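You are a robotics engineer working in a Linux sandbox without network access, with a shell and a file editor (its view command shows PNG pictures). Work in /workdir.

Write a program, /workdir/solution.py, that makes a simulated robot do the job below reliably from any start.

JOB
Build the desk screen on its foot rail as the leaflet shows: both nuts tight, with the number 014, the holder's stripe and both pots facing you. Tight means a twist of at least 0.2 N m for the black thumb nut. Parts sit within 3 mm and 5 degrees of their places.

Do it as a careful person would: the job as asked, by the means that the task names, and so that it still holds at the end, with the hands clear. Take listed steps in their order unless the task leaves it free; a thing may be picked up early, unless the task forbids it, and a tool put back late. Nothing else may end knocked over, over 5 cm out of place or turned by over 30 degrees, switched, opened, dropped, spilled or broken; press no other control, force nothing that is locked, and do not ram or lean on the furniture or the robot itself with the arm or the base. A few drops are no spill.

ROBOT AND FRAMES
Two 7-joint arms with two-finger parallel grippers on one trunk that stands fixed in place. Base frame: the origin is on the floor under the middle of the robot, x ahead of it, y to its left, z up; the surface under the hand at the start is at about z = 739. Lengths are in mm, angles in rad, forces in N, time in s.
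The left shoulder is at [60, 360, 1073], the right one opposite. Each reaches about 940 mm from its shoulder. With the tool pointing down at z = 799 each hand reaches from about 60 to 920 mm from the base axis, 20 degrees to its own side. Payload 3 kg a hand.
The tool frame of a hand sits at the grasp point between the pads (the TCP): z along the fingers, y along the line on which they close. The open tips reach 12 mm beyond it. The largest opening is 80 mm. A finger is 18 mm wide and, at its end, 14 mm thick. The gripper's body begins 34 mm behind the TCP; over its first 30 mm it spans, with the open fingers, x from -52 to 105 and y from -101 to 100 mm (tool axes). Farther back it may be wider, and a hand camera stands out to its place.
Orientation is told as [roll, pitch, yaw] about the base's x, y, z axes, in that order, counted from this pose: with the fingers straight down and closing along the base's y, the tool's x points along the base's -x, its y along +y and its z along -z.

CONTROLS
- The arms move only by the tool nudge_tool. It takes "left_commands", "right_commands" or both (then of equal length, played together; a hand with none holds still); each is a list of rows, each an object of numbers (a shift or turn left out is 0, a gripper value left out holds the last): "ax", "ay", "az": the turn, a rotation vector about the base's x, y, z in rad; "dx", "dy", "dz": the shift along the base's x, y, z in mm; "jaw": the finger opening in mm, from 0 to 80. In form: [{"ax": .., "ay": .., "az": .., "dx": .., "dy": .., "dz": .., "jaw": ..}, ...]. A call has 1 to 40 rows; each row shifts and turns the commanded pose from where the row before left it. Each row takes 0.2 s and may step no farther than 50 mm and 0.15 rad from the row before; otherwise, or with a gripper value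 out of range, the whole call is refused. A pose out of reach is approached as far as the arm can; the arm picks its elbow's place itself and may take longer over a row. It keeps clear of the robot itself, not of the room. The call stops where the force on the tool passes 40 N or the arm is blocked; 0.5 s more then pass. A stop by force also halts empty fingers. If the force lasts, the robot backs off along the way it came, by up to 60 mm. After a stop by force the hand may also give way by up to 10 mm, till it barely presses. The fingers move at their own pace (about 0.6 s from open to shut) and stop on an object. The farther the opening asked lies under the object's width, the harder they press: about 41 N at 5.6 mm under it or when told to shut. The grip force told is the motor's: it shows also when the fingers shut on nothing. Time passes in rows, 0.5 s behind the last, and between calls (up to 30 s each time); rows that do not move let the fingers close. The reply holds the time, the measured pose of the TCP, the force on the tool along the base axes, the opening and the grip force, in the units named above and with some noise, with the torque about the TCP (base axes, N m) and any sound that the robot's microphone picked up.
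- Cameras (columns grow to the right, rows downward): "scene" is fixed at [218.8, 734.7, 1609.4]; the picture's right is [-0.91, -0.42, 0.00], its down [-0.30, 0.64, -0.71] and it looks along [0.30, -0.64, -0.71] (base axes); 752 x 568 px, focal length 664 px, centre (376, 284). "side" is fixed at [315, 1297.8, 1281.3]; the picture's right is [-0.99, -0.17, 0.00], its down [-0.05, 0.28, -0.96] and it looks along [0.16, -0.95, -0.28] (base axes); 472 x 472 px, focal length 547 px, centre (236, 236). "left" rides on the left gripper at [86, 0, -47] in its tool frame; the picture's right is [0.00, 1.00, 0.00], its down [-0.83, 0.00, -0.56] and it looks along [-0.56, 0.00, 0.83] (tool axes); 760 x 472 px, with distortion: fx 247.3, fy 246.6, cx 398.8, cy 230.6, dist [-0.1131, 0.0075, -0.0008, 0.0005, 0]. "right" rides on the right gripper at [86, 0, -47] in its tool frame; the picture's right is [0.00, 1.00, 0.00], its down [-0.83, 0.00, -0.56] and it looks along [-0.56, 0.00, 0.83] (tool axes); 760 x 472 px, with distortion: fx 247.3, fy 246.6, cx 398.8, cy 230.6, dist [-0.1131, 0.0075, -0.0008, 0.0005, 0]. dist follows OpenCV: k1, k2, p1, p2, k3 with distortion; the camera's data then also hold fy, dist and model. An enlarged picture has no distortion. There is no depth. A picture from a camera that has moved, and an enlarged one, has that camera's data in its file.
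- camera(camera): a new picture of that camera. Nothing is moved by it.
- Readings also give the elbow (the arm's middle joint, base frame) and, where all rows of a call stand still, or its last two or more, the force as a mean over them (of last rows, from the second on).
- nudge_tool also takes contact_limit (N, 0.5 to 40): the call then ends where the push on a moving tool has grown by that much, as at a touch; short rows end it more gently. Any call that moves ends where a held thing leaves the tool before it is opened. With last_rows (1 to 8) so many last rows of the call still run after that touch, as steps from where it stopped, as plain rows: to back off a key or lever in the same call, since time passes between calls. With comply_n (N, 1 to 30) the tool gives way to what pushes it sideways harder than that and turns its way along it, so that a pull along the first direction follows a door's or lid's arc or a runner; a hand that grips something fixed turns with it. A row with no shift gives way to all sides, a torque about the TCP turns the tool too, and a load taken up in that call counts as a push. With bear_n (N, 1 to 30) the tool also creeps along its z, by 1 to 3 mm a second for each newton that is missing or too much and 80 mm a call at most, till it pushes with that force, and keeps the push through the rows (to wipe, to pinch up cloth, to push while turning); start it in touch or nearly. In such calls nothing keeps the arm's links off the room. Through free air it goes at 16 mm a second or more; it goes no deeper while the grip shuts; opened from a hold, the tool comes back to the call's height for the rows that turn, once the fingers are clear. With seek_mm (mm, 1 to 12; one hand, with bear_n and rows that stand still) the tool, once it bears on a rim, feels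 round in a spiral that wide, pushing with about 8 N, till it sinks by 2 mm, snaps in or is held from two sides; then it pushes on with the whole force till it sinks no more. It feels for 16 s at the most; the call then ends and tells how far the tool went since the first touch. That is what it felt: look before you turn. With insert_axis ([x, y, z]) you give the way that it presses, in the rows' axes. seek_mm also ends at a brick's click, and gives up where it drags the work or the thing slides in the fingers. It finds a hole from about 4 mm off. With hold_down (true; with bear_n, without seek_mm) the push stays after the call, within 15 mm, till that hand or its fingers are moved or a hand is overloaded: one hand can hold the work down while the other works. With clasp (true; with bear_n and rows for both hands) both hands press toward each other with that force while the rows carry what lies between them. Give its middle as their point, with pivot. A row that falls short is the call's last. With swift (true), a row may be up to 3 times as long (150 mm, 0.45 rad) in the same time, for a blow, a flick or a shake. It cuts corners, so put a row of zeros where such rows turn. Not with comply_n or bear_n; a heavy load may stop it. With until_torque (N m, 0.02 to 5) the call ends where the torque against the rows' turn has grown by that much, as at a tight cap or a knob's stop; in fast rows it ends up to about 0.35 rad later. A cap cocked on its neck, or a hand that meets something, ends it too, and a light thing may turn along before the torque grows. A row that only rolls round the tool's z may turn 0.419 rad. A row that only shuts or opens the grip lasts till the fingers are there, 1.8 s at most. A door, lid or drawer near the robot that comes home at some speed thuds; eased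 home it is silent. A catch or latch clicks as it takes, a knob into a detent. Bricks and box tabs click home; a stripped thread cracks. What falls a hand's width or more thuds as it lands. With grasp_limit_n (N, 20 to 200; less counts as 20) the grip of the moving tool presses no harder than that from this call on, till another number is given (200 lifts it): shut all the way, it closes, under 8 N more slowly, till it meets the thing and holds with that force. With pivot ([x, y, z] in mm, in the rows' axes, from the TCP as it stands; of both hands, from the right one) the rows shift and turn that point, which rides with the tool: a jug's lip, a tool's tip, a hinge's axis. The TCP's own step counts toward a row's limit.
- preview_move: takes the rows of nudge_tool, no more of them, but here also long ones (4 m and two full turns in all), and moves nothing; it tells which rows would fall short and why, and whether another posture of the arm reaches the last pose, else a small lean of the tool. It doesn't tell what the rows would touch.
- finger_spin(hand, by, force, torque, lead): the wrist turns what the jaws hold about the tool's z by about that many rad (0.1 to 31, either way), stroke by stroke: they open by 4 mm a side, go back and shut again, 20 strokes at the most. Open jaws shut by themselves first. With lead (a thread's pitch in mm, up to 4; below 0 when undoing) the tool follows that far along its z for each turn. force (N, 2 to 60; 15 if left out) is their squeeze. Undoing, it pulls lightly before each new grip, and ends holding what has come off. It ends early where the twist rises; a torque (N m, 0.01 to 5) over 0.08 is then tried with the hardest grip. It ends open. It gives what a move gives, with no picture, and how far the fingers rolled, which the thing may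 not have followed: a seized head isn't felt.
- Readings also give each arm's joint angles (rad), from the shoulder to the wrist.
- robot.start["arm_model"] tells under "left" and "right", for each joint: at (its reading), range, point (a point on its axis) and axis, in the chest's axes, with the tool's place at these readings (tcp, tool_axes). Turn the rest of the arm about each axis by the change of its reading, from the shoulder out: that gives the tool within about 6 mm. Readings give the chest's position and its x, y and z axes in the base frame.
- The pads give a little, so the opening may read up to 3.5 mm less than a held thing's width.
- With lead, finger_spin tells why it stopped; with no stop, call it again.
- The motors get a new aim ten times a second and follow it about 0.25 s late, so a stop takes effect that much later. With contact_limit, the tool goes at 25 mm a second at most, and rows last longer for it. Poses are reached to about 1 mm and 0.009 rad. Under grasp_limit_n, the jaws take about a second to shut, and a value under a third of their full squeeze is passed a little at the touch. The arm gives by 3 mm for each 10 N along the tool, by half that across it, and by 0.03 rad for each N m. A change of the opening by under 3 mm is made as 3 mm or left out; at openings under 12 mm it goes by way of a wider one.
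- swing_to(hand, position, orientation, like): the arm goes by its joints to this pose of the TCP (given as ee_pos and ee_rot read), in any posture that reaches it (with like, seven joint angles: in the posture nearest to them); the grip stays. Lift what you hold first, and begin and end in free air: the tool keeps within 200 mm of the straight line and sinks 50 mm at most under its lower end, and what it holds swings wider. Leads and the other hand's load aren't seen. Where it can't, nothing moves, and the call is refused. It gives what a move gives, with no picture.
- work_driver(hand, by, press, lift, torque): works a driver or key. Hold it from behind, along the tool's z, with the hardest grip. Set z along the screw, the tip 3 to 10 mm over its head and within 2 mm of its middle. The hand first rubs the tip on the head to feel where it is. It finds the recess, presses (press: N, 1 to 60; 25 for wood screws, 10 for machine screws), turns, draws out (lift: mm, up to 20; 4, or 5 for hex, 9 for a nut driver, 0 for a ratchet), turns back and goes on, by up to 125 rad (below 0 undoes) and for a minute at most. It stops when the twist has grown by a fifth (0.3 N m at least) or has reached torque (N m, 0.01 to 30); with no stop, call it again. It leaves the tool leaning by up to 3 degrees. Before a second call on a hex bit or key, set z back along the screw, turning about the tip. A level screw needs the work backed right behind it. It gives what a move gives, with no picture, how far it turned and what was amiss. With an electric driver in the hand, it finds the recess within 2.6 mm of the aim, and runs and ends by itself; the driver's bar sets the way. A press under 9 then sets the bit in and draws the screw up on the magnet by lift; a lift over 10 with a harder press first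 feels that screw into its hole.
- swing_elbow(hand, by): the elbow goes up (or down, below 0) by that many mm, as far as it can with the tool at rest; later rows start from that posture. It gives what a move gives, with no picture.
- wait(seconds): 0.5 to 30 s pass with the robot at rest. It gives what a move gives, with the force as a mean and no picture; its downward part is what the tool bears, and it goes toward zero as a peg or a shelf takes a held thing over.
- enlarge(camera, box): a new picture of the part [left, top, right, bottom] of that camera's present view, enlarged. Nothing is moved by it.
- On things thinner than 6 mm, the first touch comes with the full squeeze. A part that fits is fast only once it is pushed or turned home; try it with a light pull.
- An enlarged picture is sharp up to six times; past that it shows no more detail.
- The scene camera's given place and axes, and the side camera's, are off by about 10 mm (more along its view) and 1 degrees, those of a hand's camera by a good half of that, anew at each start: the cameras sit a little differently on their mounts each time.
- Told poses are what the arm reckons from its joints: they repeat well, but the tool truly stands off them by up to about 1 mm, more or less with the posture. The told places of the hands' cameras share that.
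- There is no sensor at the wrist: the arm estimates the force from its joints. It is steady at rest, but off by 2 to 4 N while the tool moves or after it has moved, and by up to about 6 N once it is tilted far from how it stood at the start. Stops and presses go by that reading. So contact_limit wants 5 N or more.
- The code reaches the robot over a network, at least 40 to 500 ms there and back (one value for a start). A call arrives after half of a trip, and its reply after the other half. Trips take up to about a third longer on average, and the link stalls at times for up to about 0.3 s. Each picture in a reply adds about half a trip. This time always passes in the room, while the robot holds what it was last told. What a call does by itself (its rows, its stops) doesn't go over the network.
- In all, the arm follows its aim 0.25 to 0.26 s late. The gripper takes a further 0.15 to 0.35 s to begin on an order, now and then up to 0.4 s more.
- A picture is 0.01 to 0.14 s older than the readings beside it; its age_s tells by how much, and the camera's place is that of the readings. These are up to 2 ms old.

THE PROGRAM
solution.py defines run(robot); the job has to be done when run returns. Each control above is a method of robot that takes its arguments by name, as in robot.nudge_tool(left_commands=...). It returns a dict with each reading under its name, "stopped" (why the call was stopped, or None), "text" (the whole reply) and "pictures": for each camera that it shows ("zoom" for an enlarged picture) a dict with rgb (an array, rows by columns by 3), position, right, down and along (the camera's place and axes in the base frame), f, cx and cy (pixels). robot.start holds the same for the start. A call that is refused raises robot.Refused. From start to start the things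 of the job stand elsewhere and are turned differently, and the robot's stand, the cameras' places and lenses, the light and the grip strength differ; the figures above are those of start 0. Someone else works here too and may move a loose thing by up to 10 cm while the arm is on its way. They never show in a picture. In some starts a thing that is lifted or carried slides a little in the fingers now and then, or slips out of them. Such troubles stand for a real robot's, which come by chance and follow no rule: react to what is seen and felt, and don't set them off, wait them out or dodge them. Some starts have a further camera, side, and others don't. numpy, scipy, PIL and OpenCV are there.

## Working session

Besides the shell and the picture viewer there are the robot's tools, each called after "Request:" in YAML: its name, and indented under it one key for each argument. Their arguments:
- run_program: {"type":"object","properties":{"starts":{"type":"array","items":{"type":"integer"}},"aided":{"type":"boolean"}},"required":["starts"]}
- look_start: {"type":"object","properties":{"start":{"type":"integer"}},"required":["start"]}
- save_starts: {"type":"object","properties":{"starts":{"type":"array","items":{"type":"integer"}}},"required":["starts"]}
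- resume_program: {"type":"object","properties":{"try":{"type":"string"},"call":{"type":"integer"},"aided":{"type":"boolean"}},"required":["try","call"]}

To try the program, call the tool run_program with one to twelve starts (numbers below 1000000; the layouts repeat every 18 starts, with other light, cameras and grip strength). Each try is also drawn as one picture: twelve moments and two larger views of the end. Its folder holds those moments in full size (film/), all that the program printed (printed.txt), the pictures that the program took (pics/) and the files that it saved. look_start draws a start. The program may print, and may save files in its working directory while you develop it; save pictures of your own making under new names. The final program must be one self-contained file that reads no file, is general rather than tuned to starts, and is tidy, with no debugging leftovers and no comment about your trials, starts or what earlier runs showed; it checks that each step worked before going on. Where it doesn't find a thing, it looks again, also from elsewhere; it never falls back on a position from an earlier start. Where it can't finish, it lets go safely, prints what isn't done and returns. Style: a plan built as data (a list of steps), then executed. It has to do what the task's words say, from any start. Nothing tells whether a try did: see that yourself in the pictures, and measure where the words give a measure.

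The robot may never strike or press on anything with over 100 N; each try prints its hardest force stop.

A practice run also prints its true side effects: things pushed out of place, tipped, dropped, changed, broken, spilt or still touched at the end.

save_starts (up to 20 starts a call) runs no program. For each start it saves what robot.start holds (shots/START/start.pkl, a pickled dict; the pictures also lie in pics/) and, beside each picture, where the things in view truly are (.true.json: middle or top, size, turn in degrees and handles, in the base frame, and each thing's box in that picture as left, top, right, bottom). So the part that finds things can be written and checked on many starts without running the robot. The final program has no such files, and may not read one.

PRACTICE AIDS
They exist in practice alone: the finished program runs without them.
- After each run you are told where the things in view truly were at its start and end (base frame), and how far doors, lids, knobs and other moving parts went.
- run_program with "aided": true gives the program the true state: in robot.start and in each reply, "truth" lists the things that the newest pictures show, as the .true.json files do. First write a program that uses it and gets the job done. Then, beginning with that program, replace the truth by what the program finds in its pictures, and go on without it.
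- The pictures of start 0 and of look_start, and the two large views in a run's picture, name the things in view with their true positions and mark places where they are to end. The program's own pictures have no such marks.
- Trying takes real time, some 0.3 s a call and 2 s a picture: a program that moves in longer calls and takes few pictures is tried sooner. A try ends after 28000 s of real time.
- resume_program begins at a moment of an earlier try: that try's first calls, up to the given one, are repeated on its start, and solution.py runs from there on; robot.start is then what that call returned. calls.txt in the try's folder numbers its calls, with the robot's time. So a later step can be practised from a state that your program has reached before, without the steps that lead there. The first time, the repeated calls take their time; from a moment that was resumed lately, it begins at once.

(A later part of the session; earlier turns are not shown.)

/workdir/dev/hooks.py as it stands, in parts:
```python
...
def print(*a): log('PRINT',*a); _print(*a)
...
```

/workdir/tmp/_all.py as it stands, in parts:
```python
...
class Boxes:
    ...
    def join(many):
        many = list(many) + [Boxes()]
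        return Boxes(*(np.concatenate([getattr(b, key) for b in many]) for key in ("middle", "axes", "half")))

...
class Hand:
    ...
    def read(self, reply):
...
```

View /workdir/runs/033_start77/film.png

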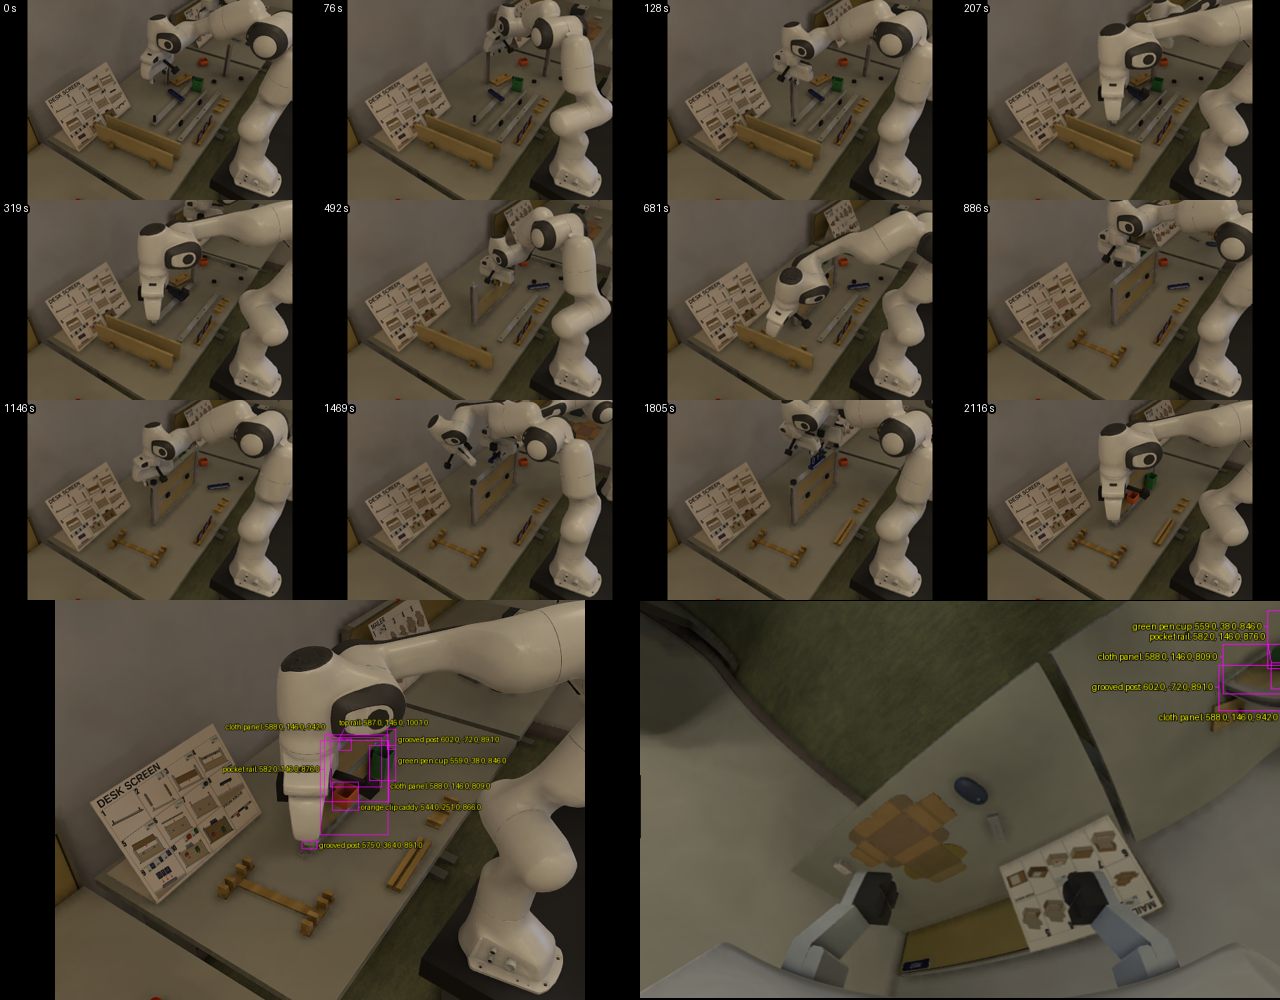

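```bash
cd /workdir/dev; cat src/00_head.py src/10_geometry.py src/20_shape.py; sed -n 60,140p src/25_parts.py; cat src/55_subject.py
```

```text
"""Builds the desk screen on its foot rail as the leaflet shows."""
import itertools
from contextlib import contextmanager, suppress
from dataclasses import dataclass
from functools import cached_property

import cv2
import numpy as np
from scipy import ndimage
from scipy.spatial.transform import Rotation
# ---------------------------------------------------------------- poses and boxes

X, Y, Z = np.eye(3)


def unit(v):
    v = np.asarray(v, float)
    return v / (np.linalg.norm(v, axis=-1, keepdims=True) + 1e-12)


def pose(p=(0, 0, 0), R=None):
    """A 4 x 4 pose from a place and a rotation matrix."""
    T = np.eye(4)
    T[:3, 3] = p
    if R is not None:
        T[:3, :3] = R
    return T


def turn(rotvec):
    return cv2.Rodrigues(np.asarray(rotvec, float))[0]


def rotvec(R):
    return Rotation.from_matrix(R).as_rotvec()


def inverse(T):
    return pose(-T[:3, :3].T @ T[:3, 3], T[:3, :3].T)


def apply(T, points):
    return np.asarray(points, float) @ T[:3, :3].T + T[:3, 3]


def transformed(poses, rows, points=True):
    """Each of the points (or directions) under each of the poses."""
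    result = rows @ poses[:, :3, :3].transpose(0, 2, 1)
    return result + poses[:, None, :3, 3] if points else result


def shifted(T, step):
    """The pose moved by a step in base axes."""
    return pose(step) @ T


def twisted(T, about, by):
    """The pose turned by a rotation vector (base axes) round a point."""
    return pose(about, turn(by)) @ pose(-np.asarray(about, float)) @ T


def frame(z, y):
    """The rotation with that z axis and its y axis as near as can be to y."""
    z = unit(z)
    x = unit(np.cross(y, z))
    return np.column_stack([x, np.cross(z, x), z])


def between(A, B, share):
    w = rotvec(B[:3, :3] @ A[:3, :3].T)
    return pose(A[:3, 3] + share * (B[:3, 3] - A[:3, 3]), turn(share * w) @ A[:3, :3])


def apart(A, B):
    """Distance and angle between two poses."""
    cosine = (np.trace(A[:3, :3].T @ B[:3, :3]) - 1) / 2
    return np.linalg.norm(A[:3, 3] - B[:3, 3]), np.arccos(np.clip(cosine, -1, 1))


class Boxes:
    """Oriented boxes: middles (n, 3), axes as columns (n, 3, 3) and half sizes (n, 3)."""

    def __init__(self, middle=(), axes=(), half=()):
        self.middle = np.reshape(middle, (-1, 3)).astype(float)
        self.axes = np.reshape(axes, (-1, 3, 3)).astype(float)
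        self.half = np.reshape(half, (-1, 3)).astype(float)

    @staticmethod
    def spanning(corners):
        """Upright boxes from pairs of opposite corners."""
        corners = np.reshape(corners, (-1, 2, 3))
        return Boxes(corners.mean(1), [np.eye(3)] * len(corners), np.ptp(corners, axis=1) / 2)

    @staticmethod
    def join(many):
        many = list(many) + [Boxes()]
        return Boxes(*(np.concatenate([getattr(b, key) for b in many]) for key in ("middle", "axes", "half")))

    def __len__(self):
        return len(self.middle)

    def __getitem__(self, which):
        return Boxes(self.middle[which], self.axes[which], self.half[which])

    def at(self, T):
        """The boxes under a pose, or under each of many poses."""
        T = np.reshape(T, (-1, 4, 4))
        return Boxes(transformed(T, self.middle), T[:, None, :3, :3] @ self.axes, np.tile(self.half, (len(T), 1)))

    def grown(self, by):
        return Boxes(self.middle, self.axes, np.maximum(self.half + by, 0.01))

    def corners(self):
        signs = np.array(list(itertools.product((-1, 1), repeat=3)))
        return self.middle[:, None] + np.einsum("bij,bkj->bki", self.axes, signs * self.half[:, None])

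    def contain(self, points):
        """For each point and box, whether the point is inside."""
        local = np.einsum("pbi,bij->pbj", points[:, None] - self.middle, self.axes)
        return (np.abs(local) <= self.half).all(-1)

    def crossing(self, eye, points):
        """Where the rays from the eye (0) to the points (1) enter and leave each box."""
        start, half = np.einsum("bi,bij->jb", eye - self.middle, self.axes)[:, None], self.half.T[:, None]
        way = (points - eye) @ self.axes.transpose(2, 1, 0) + 1e-9
        a, b = (-half - start) / way, (half - start) / way
        return np.minimum(a, b).max(0), np.maximum(a, b).min(0)

    def hide(self, eye, points):
        """Which points are hidden from the eye."""
        if not len(self) or not len(points):
            return np.zeros(len(points), bool)
        enter, leave = self.crossing(eye, points)
        return ((enter < leave) & (enter < 1) & (leave > 0)).any(1)

    def gaps(self, other, far=60.0):
        """For each box the gap to the nearest of the other boxes, by separating axes (at most far)."""
        result = np.full(len(self), far)
        if not len(self) or not len(other):
            return result
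        if len(self) > 3000:
            return np.concatenate([self[k:k + 3000].gaps(other, far) for k in range(0, len(self), 3000)])
        offset = self.middle[:, None] - other.middle
        outside = np.abs(offset.transpose(1, 0, 2) @ other.axes).transpose(1, 0, 2) - other.half
        rough = np.linalg.norm(np.maximum(outside, 0), axis=-1) - np.linalg.norm(self.half, axis=1)[:, None]
        i, j = np.nonzero(rough < far)
        A, B = self.axes[i].transpose(0, 2, 1), other.axes[j].transpose(0, 2, 1)
        mixed = np.cross(A[:, :, None], B[:, None]).reshape(-1, 9, 3)
        tests = unit(np.concatenate([A, B, mixed], 1))
        gap = np.abs(tests @ offset[i, j][:, :, None])[..., 0]
        gap -= (np.abs(tests @ self.axes[i]) * self.half[i][:, None]).sum(-1)
        gap -= (np.abs(tests @ other.axes[j]) * other.half[j][:, None]).sum(-1)
        gap[np.linalg.norm(tests, axis=-1) < 0.5] = -1e9
        np.minimum.at(result, i, gap.max(1, initial=-1e9))
        return result
# ---------------------------------------------------------------- shapes

COLOURS = GREY, WOOD, BLACK, BLUE, GREEN, ORANGE = range(6)  # white counts as grey


class Shape:
    """A solid of blocks and rods less some cuts, with samples of its edges and of its coloured faces.

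    An edge sample is a row: point, direction, the normals of its two faces, the radius of its rounding, its
    family (by its direction, and by whether it belongs to the main body or to a detail).
    A face sample is a row: point, normal, colour, the weight it has in a match.
    """

    STEP = 1.25

    def __init__(self, size, blocks=(), cuts=(), rods=(), marks=(), perch=0.0):
        """blocks: (corner, corner, rounding, colour); cuts: (corner, corner); rods along z: (x, y, z0, z1,
        radius, colour); marks on a face: (outline, normal, colour); perch: how far over the table its stand
        holds it. All lengths are multiplied by size."""
        self.levels = sorted({0.0, size * perch})
        blocks = [(*size * np.array(b[:2], float), *b[2:]) for b in blocks]
        cuts = size * np.array(cuts, float)
        rods = [(*size * np.array(rod[:5], float), rod[5]) for rod in rods]
        marks = [(size * outline, normal, colour) for outline, normal, colour in marks]
        spans = [b[:2] for b in blocks] + [((x - r, y - r, z0), (x + r, y + r, z1)) for x, y, z0, z1, r, _ in rods]
        self.boxes = Boxes.spanning(spans)
        self.cuts = Boxes.spanning(cuts)
        self.round = np.arange(len(spans)) >= len(blocks)
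        self.opaque = self.boxes.grown(-0.5)
        self.opaque.half[self.round, :2] *= 0.72
        self.hull = Boxes.spanning([self.boxes.corners().min((0, 1)), self.boxes.corners().max((0, 1))])
        self.middle = self.boxes.middle[0]
        edges = [self._box_edges(box, b[2]) for box, b in zip(self.boxes, blocks)]
        edges += [self._box_edges(box, 0.0) for box in self.cuts]
        edges += [self._rod_edges(*rod[:5]) for rod in rods]
        edges += [self.line(a, b, n, n) for outline, n, _ in marks for a, b in zip(outline, np.roll(outline, 1, 0))]
        edges = np.concatenate(edges)
        detail = ~self.boxes[0].grown(0.1).contain(edges[:, :3])[:, 0] | (edges[:, 6:9] == edges[:, 9:12]).all(1)
        self.edges = np.c_[edges, np.abs(edges[:, 3:6]).argmax(1) + 3 * detail]
        colours = [b[3] for b in blocks] + [rod[5] for rod in rods]
        faces = [self._box_faces(box, colour, marks) for box, colour in zip(self.opaque.grown(0.5), colours)]
        faces += [[np.r_[np.mean(outline, 0), normal, colour, 4]] for outline, normal, colour in marks]
        self.faces = np.concatenate(faces)

    @classmethod
    def line(cls, a, b, n1, n2, radius=0.0, trim=0.0):
        a, b = np.asarray(a, float), np.asarray(b, float)
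        length = np.linalg.norm(b - a)
        count = max(1, round((length - 2 * trim) / cls.STEP))
        share = (trim + (np.arange(count) + 0.5) / count * (length - 2 * trim)) / length
        return np.c_[a + share[:, None] * (b - a), np.tile(np.r_[unit(b - a), n1, n2, radius], (count, 1))]

    def filled(self, points):
        beside = self.round & (np.linalg.norm((points[:, None] - self.boxes.middle)[..., :2], axis=-1) > self.boxes.half[:, 0])
        return (self.boxes.contain(points) & ~beside).any(1) & ~self.cuts.contain(points).any(1)

    def _box_edges(self, box, rounding):
        """The stretches of a box's edges that are edges of the whole solid."""
        middle, half, rows = box.middle[0], box.half[0], []
        radii = np.broadcast_to(rounding, 3)
        for k, a, b in itertools.product(range(3), (-1, 1), (-1, 1)):
            along, u, v = np.roll(np.eye(3), -k, 0)
            at = middle + (a * u + b * v) * half
            samples = self.line(at - along * half, at + along * half, a * u, b * v, radii[k], radii.max())
            ways = np.array([u + v, u - v, -u + v, -u - v])
            full = np.array([self.filled(samples[:, :3] + 0.2 * way) for way in ways]).T
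            convex, concave = full.sum(1) == 1, full.sum(1) == 3
            out = np.where(convex[:, None], -ways[full.argmax(1)], ways[full.argmin(1)])
            samples[:, 6:9], samples[:, 9:12] = out * u, out * v
            samples[concave, 12] = 0
            rows.append(samples[convex | concave])
        return np.concatenate(rows)

    def _rod_edges(self, x, y, z0, z1, radius):
        rows = [self.line((x + a * radius, y + b * radius, z0), (x + a * radius, y + b * radius, z1),
                          a * X, b * Y, -radius, 1.0) for a in (-1, 1) for b in (-1, 1)]
        angles = np.linspace(0, 2 * np.pi, max(16, round(2 * np.pi * radius / self.STEP)), endpoint=False)
        for z, end in ((z0, -Z), (z1, Z)):
            for out in np.c_[np.cos(angles), np.sin(angles), 0 * angles]:
                rows.append([np.r_[(x, y, z) + radius * out, np.cross(Z, out), out, end, 0.0]])
        return np.concatenate(rows)

    def _box_faces(self, box, colour, marks):
        middle, half, rows = box.middle[0], box.half[0], []
        counts = np.clip(np.round(half / 7), 1, 14).astype(int)
        for k, side in itertools.product(range(3), (-1, 1)):
            grid = [[side] if i == k else ((np.arange(n) + 0.5) / n * 2 - 1) for i, n in enumerate(counts)]
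            points = middle + np.array(list(itertools.product(*grid))) * half
            normal = side * np.eye(3)[k]
            bare = ~self.cuts.grown(1.5).contain(points).any(1) & ~self.filled(points + 2 * half.min() * normal)
            for outline, _, _ in marks:
                bare &= ~Boxes.spanning([np.min(outline, 0), np.max(outline, 0)]).grown(1.5).contain(points)[:, 0]
            rows += [np.r_[p, normal, colour, 1 if colour != BLACK else 2] for p in points[bare]]
        return np.reshape(rows, (-1, 8))

    def hides(self, eye, points):
        """Which points (in the shape's frame) it hides from the eye; its cuts let the sight through."""
        enter, leave = self.opaque.crossing(eye, points)
        leave = np.minimum(leave, 1)
        blocked = (enter < leave) & (leave > 0)
        if len(self.cuts):
            opens, closes = self.cuts.grown(0.6).crossing(eye, points)
            blocked &= ~((opens[:, None] <= enter[..., None]) & (closes[:, None] >= leave[..., None])).any(-1)
        return blocked.any(1)

    def outline(self, eye, edges):
        """Where the edge samples show from the eye, how blurred they are, and which of them can be seen."""
        point, along, n1, n2, radius = edges[:, :3], edges[:, 3:6], edges[:, 6:9], edges[:, 9:12], edges[:, 12:13]
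        round_rod, radius = radius[:, 0] < 0, np.abs(radius)
        axis = point - radius * (n1 + n2)
        sight = unit(eye - axis)
        f1, f2 = (sight * n1).sum(1), (sight * n2).sum(1)
        rim = (f1 > 0) != (f2 > 0)
        out = unit(np.cross(along, sight))
        out *= np.sign((out * (n1 + n2)).sum(1))[:, None]
        shown = axis + radius * np.where(rim[:, None], out, unit(n1 + n2))
        seen = (rim | ((f1 > 0) & (f2 > 0) & ~round_rod)) & (np.abs((sight * along).sum(1)) < 0.97)
        seen &= (rim | (radius[:, 0] < 2)) & ((f1 > 0.15) | (n1 != n2).any(1))
        seen[seen] = ~self.hides(eye, shown[seen])
        return shown, np.where(rim, 0.0, 0.6 * radius[:, 0]), seen


class Wire:
    """Bare lines that are always in sight."""

    def __init__(self, lines):
        edges = np.concatenate([Shape.line(a, b, X, X, trim=0.5) for a, b in lines])
        self.edges = np.c_[edges, np.abs(edges[:, 3:6]).argmax(1)]
        self.middle = np.zeros(3)

    @staticmethod
    def outline(eye, edges):
        return edges[:, :3], np.zeros(len(edges)), np.ones(len(edges), bool)
        "nut": dict(rods=[(0, 0, 3.5, 16, 13.5, BLACK), (0, 0, 0, 3.5, 7, BLACK)], marks=[(ring(0, 16, 3.35), Z, BLACK)]),
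        "holder": dict(blocks=[((-65.8, -11.9, 0), (65.8, 11.9, HOLDER_TOP), 1.3, BLUE)],
                       cuts=[((x - half - 0.55, -3.5 / size, SLOT_FLOOR), (x + half + 0.55, 3.5 / size, HOLDER_TOP))
                             for x, half in TILES.values()],
                       rods=[(k * PEG_X, 0, -PEG_LENGTH, 0, 3.0, BLUE) for k in SIDES], marks=[(stripe, -Y, GREY)], perch=5),
        **{name: dict(blocks=[((-half, -3 / size, 0), (half, 3 / size, 52), 0.7, BLUE)], perch=4,
                      marks=[stroke(*ends) for ends in FIGURES[name]])
           for name, (_, half) in TILES.items()},
        **{name: pot(top, colour) for name, (_, top, colour) in POTS.items()},
        "post board": dict(blocks=[((-70, -35, 0), (70, 35, 12), 1, WOOD)]
                           + [((k * 35 - 5.5, -5.5, 12), (k * 35 + 5.5, 5.5, 30), 1, WOOD) for k in SIDES]),
        "tile stand": dict(blocks=[((-95, -18, 0), (95, 18, 15), 1, WOOD)]),
        "holder rest": dict(blocks=[((-70, -20, 0), (70, 20, 16), 1, WOOD)]),
    }
    return Shape(size, **plans[kind])


@dataclass(eq=False)
class Part:
    kind: str
    shape: Shape
    pose: np.ndarray = None
    merit: float = 0.0   # how well the last survey bore it out
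    fixed: bool = False  # built into the screen

    @property
    def boxes(self):
        return self.shape.boxes.at(self.pose)

    @property
    def opaque(self):
        return self.shape.opaque.at(self.pose)

    @property
    def middle(self):
        return apply(self.pose, self.shape.middle)


def lowest(shape, T):
    return shape.boxes.at(T).corners()[..., 2].min()


def resting(shape, up, yaw, place, level):
    """The pose of a shape that lies on a level surface, with that axis up and its middle over the place."""
    T = pose((*place[:2], 0), turn(yaw * Z) @ frame(up, np.roll(up, -1)).T) @ pose(-shape.middle)
    return shifted(T, (level - lowest(shape, T)) * Z)


def tippy(shape, T):
    """Whether a shape that stands like that is easily tipped over."""
    corners = shape.boxes.corners().reshape(-1, 3)
    heights = corners @ T[2, :3]
    return np.ptp(heights) > 3 * np.sort(np.ptp(corners[heights < heights.min() + 1], axis=0))[1]


def levelled(shape, T, most):
    """The pose with its most upright axis set upright, if that moves no part of the shape by more than most."""
    axis = T[:3, np.abs(T[2, :3]).argmax()]
    level = twisted(T, apply(T, shape.middle), np.cross(axis * np.sign(axis[2]), Z))
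    corners = shape.hull.corners()[0]
    return level if np.abs(apply(level, corners) - apply(T, corners)).max() < most else None


def on_table(shape, T, table, most=2.5):
    """The pose set flat on the table, if it nearly is so."""
    level = levelled(shape, T, most)
    if level is not None and abs(lowest(shape, level) - table) < most:
        return shifted(level, (table - lowest(shape, level)) * Z)


def leeway_about(T, axis, across, along, about, tip):
    """Leeway in a pose's own axes, from that across, along and about an axis of the base frame, and tipping it."""
    share = (axis @ T[:3, :3]) ** 2
    return np.r_[share / along ** 2 + (1 - share) / across ** 2, share / about ** 2 + (1 - share) / tip ** 2] ** -0.5
class Subject:
    """The edges of some parts round a point, and how well pictures would pin those parts down."""

    def __init__(self, parts, point, radius, screens):
        self.pieces = []
        for part in parts:
            edges = part.shape.edges[np.linalg.norm(apply(part.pose, part.shape.edges[:, :3]) - point, axis=1) < radius]
            others = Boxes.join([screens] + [other.opaque for other in parts if other is not part])
            self.pieces += [(part, thinned(edges, 100), others)] * (len(edges) > 1)
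        self.points = np.concatenate([apply(part.pose, edges[:, :3]) for part, edges, _ in self.pieces])
        self.front = parts[0].pose[:3, 1] * (parts[0].kind in MARKED)

    def insight(self, camera):
        """For each part, the inverse covariance of its shift and its turn (in mm at its rim) after one picture."""
        eye, result = camera[:3, 3], []
        for part, edges, others in self.pieces:
            points, _, seen = part.shape.outline(apply(inverse(part.pose), eye), edges)
            points = apply(part.pose, points)
            (x, y, z), lever, sight = apply(inverse(camera), points).T, points - points.mean(0), points.mean(0) - eye
            seen &= (np.abs(x) < z) & (y > -0.75 * z) & (y < 0.75 * z - np.minimum(np.abs(x), 0.45 * z)) & ~others.hide(eye, points)
            across = unit(np.cross(edges[:, 3:6] @ part.pose[:3, :3].T, points - eye))
            slope = np.c_[across, np.cross(lever, across) / np.linalg.norm(lever, axis=1).max()][seen] / (0.5 + z[seen, None] / 400)
            doubt = np.linalg.inv(slope.T @ slope + np.eye(6) / 10 ** 2) + 0.3 ** 2 * np.eye(6)
            doubt[:3, :3] += np.outer(sight, sight) * 0.007 ** 2
            result.append(np.linalg.inv(doubt))
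        return np.array(result)

    def worth(self, cameras, earlier):
        """How good each camera's picture would be beside those of the earlier cameras."""
        def sharpness(insights):
            return -2 * np.log(np.linalg.inv(insights).diagonal(axis1=-2, axis2=-1)).mean((1, 2))
        insights = np.array([self.insight(camera) for camera in cameras])
        worth = sharpness(insights + sum(map(self.insight, earlier))) + 0.2 * sharpness(insights)
        sights = unit(self.points.mean(0) - cameras[:, :3, 3])
        facing = np.maximum(sights @ self.front, -0.6 * sights @ self.front)
        for camera in earlier:
            sight = unit(self.points.mean(0) - camera[:3, 3])
            worth -= 5 * np.maximum(sights @ sight - 0.7, 0)
            facing = np.maximum(facing, max(sight @ self.front, -0.6 * sight @ self.front))
        return np.where(sharpness(insights) > -6, worth + 2.5 * facing, -np.inf)
```

```bash
cd /workdir/dev; awk '{l=length($0); if(l>130)a++; else if(l>120)b++} END{print a,b}' src/*; python3 -m pyflakes --version 2>&1 | head -1; python3 - <<'E'
import ast,re,glob,collections
s='\n'.join(open(f).read() for f in sorted(glob.glob('src/*.py')))
t=ast.parse(s)
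names=set()
for n in ast.walk(t):
    if isinstance(n,(ast.FunctionDef,ast.ClassDef)): names.add(n.name)
    if isinstance(n,ast.Name) and isinstance(n.ctx,ast.Store): names.add(n.id)
    if isinstance(n,ast.Attribute) and isinstance(n.ctx,ast.Store): names.add(n.attr)
    if isinstance(n,ast.alias): names.add(n.asname or n.name)
loads=collections.Counter([n.id for n in ast.walk(t) if isinstance(n,ast.Name) and isinstance(n.ctx,ast.Load)]+[n.attr for n in ast.walk(t) if isinstance(n,ast.Attribute) and isinstance(n.ctx,ast.Load)])
print('unused',[n for n in names if not loads[n]])
for f in ast.walk(t):
    if isinstance(f,ast.FunctionDef):
        L={n.id for n in ast.walk(f) if isinstance(n,ast.Name) and isinstance(n.ctx,ast.Load)}
        S={n.id for n in ast.walk(f) if isinstance(n,ast.Name) and isinstance(n.ctx,ast.Store)}|{a.arg for a in f.args.args}
        u=S-L-{'_','self','cls'}
        if u: print(f.name,u)
E
```

```text
8 59
python3.13: No module named pyflakes
unused ['__getitem__', '_', '__len__', '__init__', 'run']
outline {'eye'}
cover {'still_open'}
```

```bash
cd /workdir/dev; cat src/30_fit.py src/35_survey.py
```

```text
# ---------------------------------------------------------------- pictures and edge fitting

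class View:
    """An undistorted picture with the pose of its camera (columns: right, down, along) in the base frame."""

    def __init__(self, picture, camera, tool=None, screens=None, hand=0):
        self.rgb = np.ascontiguousarray(picture["rgb"])
        self.smooth = cv2.GaussianBlur(self.rgb.astype(np.float32), (0, 0), 0.8)
        self.f, self.centre = picture["f"], np.array([picture["cx"], picture["cy"]]) - 0.5
        self.size = np.array(self.rgb.shape[1::-1])
        self.camera, self.tool, self.hand = camera, tool, hand
        self.screens = Boxes() if screens is None else screens

    @property
    def eye(self):
        return self.camera[:3, 3]

    def shift(self, step):
        self.camera, self.screens = shifted(self.camera, step), self.screens.at(pose(step))

    def project(self, points):
        """Pixels and depths of points in the base frame."""
        local = (points - self.eye) @ self.camera[:3, :3]
        depth = local[..., 2]
        return self.f * local[..., :2] / np.maximum(depth, 1)[..., None] + self.centre, depth

    def rays(self, pixels):
        local = (pixels - self.centre) / self.f
        return unit(np.concatenate([local, np.ones_like(local[..., :1])], -1) @ self.camera[:3, :3].T)

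    def shows(self, pixels, depth, margin=2):
        u, v, (width, height) = pixels[..., 0], pixels[..., 1], self.size - 1 - margin
        return (depth > 20) & (u > margin) & (u < width) & (v > margin) & (v < height)


class EdgeSearch:
    """The steps in a picture that lie across a shape's edges, out to some reach (mm) on both sides."""

    SPAN = 12

    def __init__(self, shape, T, view, reach, others):
        eye = apply(inverse(T), view.eye)
        pixels, depth = view.project(apply(T, shape.edges[:, :3]))
        inside = np.nonzero(view.shows(pixels, depth))[0]
        stride = max(1, round(3 * np.median(depth[inside]) / view.f), len(inside) // 900) if len(inside) else 1
        edges = shape.edges[inside[::stride]]
        points, blur, seen = shape.outline(eye, edges)
        points = apply(T, points)
        seen[seen] = ~Boxes.join([others, view.screens]).hide(view.eye, points[seen])
        self.points, self.blur, self.family = points[seen], blur[seen], edges[seen, 13].astype(int)
        along = edges[seen, 3:6] @ T[:3, :3].T
        self.across = unit(np.cross(along, self.points - view.eye))
        pixels, _ = view.project(self.points)
        tangent = unit(view.project(self.points + 0.1 * along)[0] - pixels)
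        normal = tangent[:, ::-1] * (1, -1)
        gain = ((view.project(self.points + 0.1 * self.across)[0] - pixels) * normal).sum(1) / 0.1
        self.pixel = 1 / np.abs(gain)
        self.offset = self.strength = np.zeros((0, 1))
        if len(pixels):
            self._find_steps(view, pixels, tangent, normal * np.sign(gain)[:, None], reach)

    def _find_steps(self, view, pixels, tangent, normal, reach):
        pitch = np.maximum(0.7, max(0.25, reach / (self.SPAN - 2)) / self.pixel)[:, None]
        places = np.arange(-self.SPAN, self.SPAN + 1) * pitch
        grid = pixels[:, None] + places[..., None] * normal[:, None]
        profile = sum(cv2.remap(view.smooth, (grid + k * tangent[:, None]).astype(np.float32), None,
                                cv2.INTER_LINEAR, borderMode=cv2.BORDER_REPLICATE) for k in (-2.4, -0.8, 0.8, 2.4)) / 4
        light = (profile[:, 2:] + profile[:, :-2]).mean(-1) / 2
        step = np.linalg.norm(profile[:, 2:] - profile[:, :-2], axis=-1) / (light + 25)
        before, here, after = step[:, :-2], step[:, 1:-1], step[:, 2:]
        peak = (here >= before) & (here > after)
        fine = np.where(peak, 0.5 * (after - before) / (2 * here - before - after + 1e-9), 0)
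        self.offset = (places[:, 2:-2] + fine * pitch) * self.pixel[:, None]
        self.strength = np.where(peak, here ** 2 / (here ** 2 + 0.045 ** 2) * (0.6 + 0.4 * np.minimum(here / 0.3, 1)), 0)


def merged(searches):
    """One search with the samples of all."""
    for key in ("points", "family", "across", "blur", "pixel", "offset", "strength"):
        setattr(searches[0], key, np.concatenate([getattr(search, key) for search in searches]))
    return searches[0]


def edge_targets(search, moved, spread):
    """For samples moved by that much: how far they should go on, how surely, and how well they match."""
    variance = spread ** 2 + search.blur ** 2 + (0.6 * search.pixel) ** 2
    miss = search.offset - moved[:, None]
    like = search.strength * np.exp(-0.5 * miss ** 2 / variance[:, None])
    match = like.sum(1)
    return (like * miss).sum(1) / (match + 1e-9), match / (match + 0.12) / variance, np.minimum(match, 1)


@dataclass
class Fit:
    pose: np.ndarray
    support: float = 0.0      # the share of the edges in sight that the pictures show, each family counting alike
    samples: int = 0
    evidence: float = 0.0     # how much of the pictures it explains beyond chance

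    @property
    def merit(self):
        return self.support * self.samples / (self.samples + 25)

    def scaled(self, factor):
        return Fit(self.pose, self.support * factor, self.samples, self.evidence * factor)


def fit_pose(shape, T, views, reach, leeway=None, others=None, start=None):
    """Lays a shape's edges on those in the pictures, from the pose start (or T) on.

    leeway: how far it may shift (mm) and turn (rad) from T along and about its own axes.
    """
    leeway = np.array([30, 30, 30, 0.3, 0.3, 0.3] if leeway is None else leeway, float)
    stiffness = np.diag(1 / leeway ** 2)
    now, others = (T if start is None else start), (Boxes() if others is None else others)
    for last in (False, False, False, True):
        searches = [EdgeSearch(shape, now, view, reach, others) for view in views]
        searches = [s for s in searches if len(s.points)]
        if not searches:
            return Fit(now)
        found = merged(searches)
        across = found.across @ now[:3, :3]
        slope = np.c_[across, np.cross(apply(inverse(now), found.points) - shape.middle, across)]
        gone = inverse(T) @ now
        gone = np.r_[apply(gone, shape.middle) - shape.middle, rotvec(gone[:3, :3])]
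        change = np.zeros(6)
        for spread in np.geomspace(reach / 2, max(0.15, reach / 6), 10):
            miss, weight, match = edge_targets(found, slope @ change, spread)
            normal = (slope.T * weight) @ slope / 8 + stiffness
            change += np.linalg.solve(normal, slope.T @ (weight * miss) / 8 - stiffness @ (gone + change))
        now = now @ pose(shape.middle + change[:3], turn(change[3:])) @ pose(-shape.middle)
        if not last:
            reach = max(0.9, reach / 2.2, min(reach, np.abs(slope @ change).max()))
    match = edge_targets(found, slope @ change, 0.3)[2]
    kin = np.bincount(found.family)[found.family]
    return Fit(now, np.average(match, weights=1 / (kin + 40)), len(match), max(0, (match - 0.2) @ (kin + 10) ** -0.5))


def search_pose(shape, T, views, leeway, others, pivot=None):
    """As fit_pose, but it also tries from farther off in those directions that have much leeway."""
    def fit(start):
        return fit_pose(shape, T, views, 3.0, leeway, others, start)

    pivot = shape.middle if pivot is None else pivot
    strides = np.r_[[4.5] * 3, [4.5 / max(30, np.linalg.norm(shape.hull.corners() - pivot, axis=-1).max())] * 3]
    hops = [k * strides * way for way, free in zip(np.eye(6), leeway / strides) for k in range(-24, 25) if 0 < abs(k) < 2 * free]
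    best = fit(T)
    for _ in range(4):
        rivals = [fit(best.pose @ pose(pivot + hop[:3], turn(hop[3:])) @ pose(-pivot)) for hop in hops]
        rival = max(rivals, key=lambda found: found.evidence, default=best)
        if rival.evidence <= 1.08 * best.evidence:
            break
        best = rival
    return best


def adjust(views, parts, size):
    """Fits parts that lie flat on the table, the table's height, the kit's size and the tilt of each hand's camera
    to the views all at once. Moves the parts and the views; gives the size."""
    leeway = np.r_[10, 0.02, [0.003] * 6, [5, 5, 0.05] * len(parts)]
    gone = np.zeros(len(leeway))
    for reach in (5, 4, 3, 2):
        searches, slopes = [], []
        for k, part in enumerate(parts):
            others = Boxes.join(other.opaque for other in parts if other is not part)
            for view in views:
                search = EdgeSearch(part.shape, part.pose, view, reach, others)
                if len(search.points):
                    across, lever = search.across, search.points - (*part.middle[:2], lowest(part.shape, part.pose))
                    slope = np.zeros((len(across), len(leeway)))
                    slope[:, :2] = np.c_[across[:, 2], (across * lever).sum(1)]
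                    slope[:, 2 + 3 * view.hand:][:, :3] = np.cross(across, search.points - view.tool[:3, 3]) @ view.tool[:3, :3]
                    slope[:, 8 + 3 * k:][:, :3] = np.c_[across[:, :2], np.cross(lever, across)[:, 2]]
                    searches.append(search)
                    slopes.append(slope)
        found, slope, change = merged(searches), np.concatenate(slopes), np.zeros(len(leeway))
        for spread in np.geomspace(reach / 2, reach / 6, 8):
            miss, weight, _ = edge_targets(found, slope @ change, spread)
            change += np.linalg.solve((slope.T * weight) @ slope / 8 + np.diag(leeway ** -2),
                                      slope.T @ (weight * miss) / 8 - (gone + change) / leeway ** 2)
        gone, size = gone + change, size * (1 + change[1])
        for part, (x, y, yaw) in zip(parts, change[8:].reshape(-1, 3)):
            T, level = pose(part.middle + (x, y, 0), turn(yaw * Z) @ part.pose[:3, :3]), lowest(part.shape, part.pose)
            part.shape = shape_of(part.kind, size)
            T = T @ pose(-part.shape.middle)
            part.pose = shifted(T, (level + change[0] - lowest(part.shape, T)) * Z)
        for view in views:
            view.camera = view.tool @ pose(R=turn(change[2 + 3 * view.hand:][:3])) @ inverse(view.tool) @ view.camera
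    return size
# ---------------------------------------------------------------- finding things on the table

AREA = np.array([(200.0, -720.0), (1060.0, 720.0)])  # the corners of what the hands can reach
CELL = 3.0
CELLS = ((AREA[1] - AREA[0]) / CELL).astype(int)


def thinned(rows, most):
    return rows[np.linspace(0, len(rows) - 1, min(most, len(rows))).astype(int)]


def cells_of(points):
    """The numbers of the table's cells under the points, as a pair of index arrays."""
    return tuple(np.moveaxis(np.clip((points[..., :2] - AREA[0]) / CELL, 0, CELLS - 1).round().astype(np.int32), -1, 0))


def footprint(boxes):
    """Which cells lie under the boxes."""
    under = np.zeros(CELLS, np.uint8)
    for corners in boxes.corners():
        cv2.fillConvexPoly(under, cv2.convexHull(np.column_stack(cells_of(corners)[::-1])), 1)
    return under > 0


class Survey:
    """Views of the table from many places, with the colour and the edges that each shows."""

    BINS = 8

    def __init__(self, views, table, greys=None):
        """greys: the table top's log colour for each hand's camera, where the views show too little of it."""
        self.views, self.table = views, table
        own = [self._grey(view) if greys is None else greys[view.hand] for view in views]
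        self.greys = greys or [np.median([grey for grey, view in zip(own, views) if view.hand == k], 0) for k in (0, 1)]
        self.tones = [np.log(view.smooth + 4) - grey for view, grey in zip(views, own)]
        self.labels = [self._labels(tones, round(55 * view.f / (view.eye[2] - table))) for view, tones in zip(views, self.tones)]
        self.open = [np.ones(labels.shape, bool) for labels in self.labels]
        self.clouds = {}

    def cover(self, boxes, colours=COLOURS):
        """Takes the pixels that show a known thing of those colours out of further searches."""
        for view, labels, still_open in zip(self.views, self.labels, self.open):
            shade = np.zeros(labels.shape, np.uint8)
            for pixels in view.project(boxes.grown(2).corners())[0]:
                cv2.fillConvexPoly(shade, cv2.convexHull(np.clip(pixels, -5000, 5000).round().astype(np.int32)), 1)
            still_open &= (shade == 0) | ((labels > WOOD) & ~np.isin(labels, colours))
        self.clouds = {}
        vars(self).pop("lines", None)

    def _grey(self, view):
        grid = np.mgrid[450:800:10, -500:400:10, self.table:self.table + 1].reshape(3, -1).T
        pixels, depth = view.project(grid)
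        u, v = pixels[view.shows(pixels, depth)].astype(int).T
        return np.log(np.median(view.smooth[v, u] if len(u) > 50 else view.smooth.reshape(-1, 3), axis=0) + 4)

    @staticmethod
    def _labels(tones, span):
        red, green, blue = np.moveaxis(tones, -1, 0)
        light = tones.max(-1)
        around = cv2.morphologyEx(np.minimum(light, 0.3), cv2.MORPH_CLOSE, np.ones((span, span), np.uint8))
        tests = [(red - green < -0.33) & (blue < green), red - green > 0.42,
                 (blue - green > 0.25) & (blue - red > 0.3) & (green < -0.3),
                 (light - around < -0.55) & (light < -0.55) & (blue - red > -0.3), blue - red < -0.2]
        return np.select(tests, [GREEN, ORANGE, BLUE, BLACK, WOOD], GREY).astype(np.uint8)

    @staticmethod
    def _segments(view):
        grey = np.clip(70 * np.log(view.smooth[..., 2] + 12) - 150, 0, 255).astype(np.uint8)
        found = cv2.createLineSegmentDetector(quant=0.6).detect(grey)[0]
        return np.reshape([] if found is None else found, (-1, 2, 2))

    @cached_property
    def segments(self):
        return [self._segments(view) for view in self.views]

    @cached_property
    def ridges(self):
        return [self._ridges(view) for view in self.views]

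    def _ridges(self, view):
        """For each of some directions, a blurred map of the edges that run that way."""
        du, dv = (cv2.Sobel(view.smooth, -1, *order, scale=0.175) for order in ((1, 0), (0, 1)))
        double = (dv * dv - du * du).sum(-1) - 2j * (du * dv).sum(-1)
        step = np.sqrt(np.abs(double)) / (view.smooth.mean(-1) + 25)
        strength = np.clip((step - cv2.blur(step, (7, 7)) * 0.8) / 0.05, 0, 1)
        angle = np.angle(double)
        maps = [strength * (np.cos(angle - 2 * np.pi * k / self.BINS) > 0.82) for k in range(self.BINS)]
        maps = [cv2.dilate((255 * m).astype(np.uint8), np.ones((3, 3), np.uint8)) for m in maps]
        return np.array([cv2.GaussianBlur(m, (0, 0), 1.1) for m in maps])

    def _locate(self, k, points):
        """The points' pixel numbers in view k, which of them are open to its sight, and their rays' slopes."""
        view = self.views[k]
        R, (width, height) = view.camera[:3, :3].T, view.size
        x, y, z = (R @ points.reshape(-1, 3).T - (R @ view.eye)[:, None]).astype(np.float32).reshape(3, *points.shape[:-1])
        x, y = x / np.maximum(z, 1), y / np.maximum(z, 1)
        u, v = ((float(view.f) * slope + float(centre + 0.5)).astype(np.int32) for slope, centre in zip((x, y), view.centre))
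        inside = (z > 20) & (u > 2) & (u < width - 2) & (v > 2) & (v < height - 2)
        index = (v * width + u) * inside
        return index, inside & self.open[k].take(index), x, y

    def _label_at(self, k, points):
        index, inside, _, _ = self._locate(k, points)
        return self.labels[k].take(index), inside

    def _ridge_at(self, k, points, along):
        """How plainly view k shows edges at the points that run that way, and which points it takes in."""
        index, inside, x, y = self._locate(k, points)
        a, b, c = (self.views[k].camera[:3, :3].T @ along.reshape(-1, 3).T).astype(np.float32).reshape(3, *along.shape[:-1])
        way = np.rint(np.arctan2(b - c * y, a - c * x) * (self.BINS / np.pi)).astype(np.int32) % self.BINS
        return self.ridges[k].take(way * self.labels[k].size + index) * inside / np.float32(255), inside

    @cached_property
    def lines(self):
        """The upright, the level and the sloping edges in space (n, 2 ends, 3) that several views bear out."""
        ends = []
        for view, found, still_open in zip(self.views, self.segments, self.open):
            u, v = np.clip(found.mean(1), 0, view.size - 1).astype(int).T
            length = np.linalg.norm(found[:, 0] - found[:, 1], axis=1) * still_open[v, u]
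            ends.append(view.rays(found[np.argsort(-length)[:min(160, (length > 30).sum())]]))
        lines, sources = [], []
        for (m, a, rays), (n, b, other) in itertools.combinations(zip(itertools.count(0, 160), self.views, ends), 2):
            planes = unit(np.cross(other[:, 0], other[:, 1]))
            depth = planes @ (b.eye - a.eye) / (rays @ planes.T + 1e-9)
            points = a.eye + depth.transpose(0, 2, 1)[..., None] * rays[:, None]
            good = ((points > (*AREA[0], self.table - 15)) & (points < (*AREA[1], self.table + 300))).all((2, 3))
            i, j = np.nonzero(good & (np.abs(unit(np.cross(rays[:, 0], rays[:, 1])) @ planes.T) < 0.985))
            span = other[j, 1] - other[j, 0]
            share = ((unit(points[i, j] - b.eye) - other[j, :1]) * span[:, None]).sum(-1) / (span ** 2).sum(1)[:, None]
            overlap = np.ptp(np.clip(share, 0, 1), axis=1) > 0.4 * np.maximum(1, np.ptp(share, axis=1))
            lines.append(points[i, j][overlap])
            sources.append(np.c_[m + i, n + j][overlap])
        lines, sources = np.concatenate(lines), np.concatenate(sources)
        steep = np.abs(unit(lines[:, 1] - lines[:, 0])[:, 2])
        upright, level = steep > 0.99, (steep < 0.25) & (lines[..., 2].max(1) < self.table + 125)
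        level &= np.linalg.norm(lines[:, 1] - lines[:, 0], axis=1) > 65
        lines[upright] = lines[upright].mean(1, keepdims=True) * (1, 1, 0) + np.outer((0, POST_TOP), Z) + self.table * Z
        return [self._borne_out(lines[which], sources[which], most)
                for which, most in ((upright, 40), (level, 300), (abs(steep - 0.85) < 0.1, 80))]

    def _borne_out(self, lines, sources, most):
        """The best of the lines, no two alike and only a few from each segment in a picture."""
        span = lines[:, 1:] - lines[:, :1]
        points = lines[:, :1] + np.linspace(0.06, 0.94, 10)[:, None] * span
        shown, inside = np.mean([self._ridge_at(k, points, unit(span)) for k in range(len(self.views))], -1).transpose(1, 0, 2)
        order = np.argsort(-(shown ** 2).sum(0) / (inside.sum(0) + 2) * np.linalg.norm(span[:, 0], axis=1) ** 0.3)
        lines, sources, kept, uses = lines[order], sources[order], [], np.zeros(160 * len(self.views))
        while len(lines) and len(kept) < most:
            kept.append(lines[0])
            length, way = np.linalg.norm(lines[0, 1] - lines[0, 0]), unit(lines[0, 1] - lines[0, 0])
            offset = lines - lines[0].mean(0)
            alike = (np.linalg.norm(np.cross(offset, way), axis=-1) < 6).all(1) & (np.abs(offset.mean(1) @ way) < length / 2)
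            uses[sources[alike]] += 1
            rest = ~alike & (uses[sources] < 3).all(1)
            lines, sources = lines[rest], sources[rest]
        return np.reshape(kept, (-1, 2, 3))

    def plan(self, images, height):
        """Each view's image as it falls on the level plane at that height over the table, in cells."""
        flat = []
        for view, image in zip(self.views, images):
            lens = np.array([(view.f, 0, view.centre[0]), (0, view.f, view.centre[1]), (0, 0, 1)])
            cells = np.column_stack([CELL * Y, CELL * X, (*AREA[0], self.table + height) - view.eye])
            flat.append(cv2.warpPerspective(image, lens @ view.camera[:3, :3].T @ cells, CELLS[::-1],
                                            flags=cv2.INTER_NEAREST | cv2.WARP_INVERSE_MAP))
        return np.array(flat)

    def bare_table(self, movable):
        """Which cells show the bare table top, or lie under the movable boxes."""
        marks = [(((np.ptp(tones, axis=-1) < 0.17) & (tones.mean(-1) > -0.4)).astype(np.uint8) + 1) * shown
                 for tones, shown in zip(self.tones, self.open)]
        flat = self.plan(marks, 0)
        return ndimage.binary_closing(((flat == 2).sum(0) > (flat == 1).sum(0)) | footprint(movable.grown(8)))

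    def cloud(self, colour):
        """The points over the table that have that colour in most views, and the number of each one's clump."""
        if colour not in self.clouds:
            marks = [((labels == colour).astype(np.uint8) + 1) * shown for labels, shown in zip(self.labels, self.open)]
            heights, layers = np.arange(4, 80, CELL), []
            for height in heights:
                flat = self.plan(marks, height)
                layers.append((flat == 2).sum(0) >= 0.55 * (flat > 0).sum(0) + 0.8)
            clumps = ndimage.label(np.stack(layers, -1), np.ones((3, 3, 3)))[0]
            index = np.argwhere(clumps)
            self.clouds[colour] = index * CELL + (*AREA[0], self.table + heights[0]), clumps[tuple(index.T)]
        return self.clouds[colour]

    def clumps(self, colour):
        points, numbers = self.cloud(colour)
        return [points[numbers == k] for k in np.nonzero(np.bincount(numbers) > 8)[0]]

    def fans(self, middle, radius, colour, others):
        """For each view, its eye, the ends of rays round a point, and for each 1 if it shows the colour, -1 if another."""
        fans = []
        for view, labels, still_open in zip(self.views, self.labels, self.open):
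            centre, depth = view.project(middle)
            pixels = centre + np.mgrid[-1:1:28j, -1:1:28j].reshape(2, -1).T * radius * view.f / depth
            pixels = pixels[view.shows(pixels, depth)].astype(int)
            rays = view.rays(pixels) * 2 * depth
            enter, leave = others.crossing(view.eye, view.eye + rays)
            free = np.where((enter < leave) & (enter > 0), enter, 1).min(1, initial=1, keepdims=True)
            gains = np.where(ndimage.binary_fill_holes(labels == colour), 1.0, -1.0 * still_open)
            fans.append((view.eye, view.eye + free * rays, gains[pixels[:, 1], pixels[:, 0]]))
        return fans

    def likeness(self, shape, poses):
        """A quick score of many poses of a shape, by the edges and the colours that face the cameras."""
        edges, faces = shape.edges[shape.edges[:, 12] >= 0], thinned(shape.faces, 40)
        lengthwise = np.abs(edges[:, 3 + shape.boxes.half[0].argmax()]) > 0.9
        edges = np.concatenate([thinned(edges[lengthwise], 36), thinned(edges[~lengthwise], 30)])
        points, along = transformed(poses, edges[:, :3]), transformed(poses, edges[:, 3:6], False)
        spots, sums = transformed(poses, faces[:, :3]), np.zeros((4, len(poses)))
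        for k, view in enumerate(self.views):
            eye = np.einsum("hi,hij->hj", view.eye - poses[:, :3, 3], poses[:, :3, :3])

            def facing(rows, first):
                return eye @ rows[:, first:first + 3].T > (rows[:, :3] * rows[:, first:first + 3]).sum(1)
            ridge, inside = self._ridge_at(k, points, along)
            inside &= facing(edges, 6) | facing(edges, 9)
            label, shown = self._label_at(k, spots)
            weight = (shown & facing(faces, 3)) * faces[:, 7]
            sums += (ridge * inside).sum(1), inside.sum(1), ((label == faces[:, 6]) * weight).sum(1), weight.sum(1)
        return sums[0] / (sums[1] + 60) * sums[2] / (sums[3] + 10) * np.where(poses[:, 2, 2] > 0.8, 1, 0.88)

    def colour_match(self, shape, T, others):
        """The share of the shape's faces in sight that have their colour, as a mean over its colours."""
        points, normals = apply(T, shape.faces[:, :3]), shape.faces[:, 3:6] @ T[:3, :3].T
        colours, sums = shape.faces[:, 6].astype(int), np.zeros((2, len(COLOURS)))
        for k, view in enumerate(self.views):
            label, seen = self._label_at(k, points)
            slant = (unit(view.eye - points) * normals).sum(1)
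            seen &= slant > 0.15
            seen[seen] = ~(shape.hides(apply(inverse(T), view.eye), shape.faces[seen, :3]) | others.hide(view.eye, points[seen]))
            np.add.at(sums.T, colours, np.c_[label == colours, np.ones(len(label))] * (seen * slant)[:, None])
        weight = sums[1] / (sums[1] + 2)
        return (sums[0] / (sums[1] + 1e-6)) @ weight / (weight.sum() + 1e-6)
```

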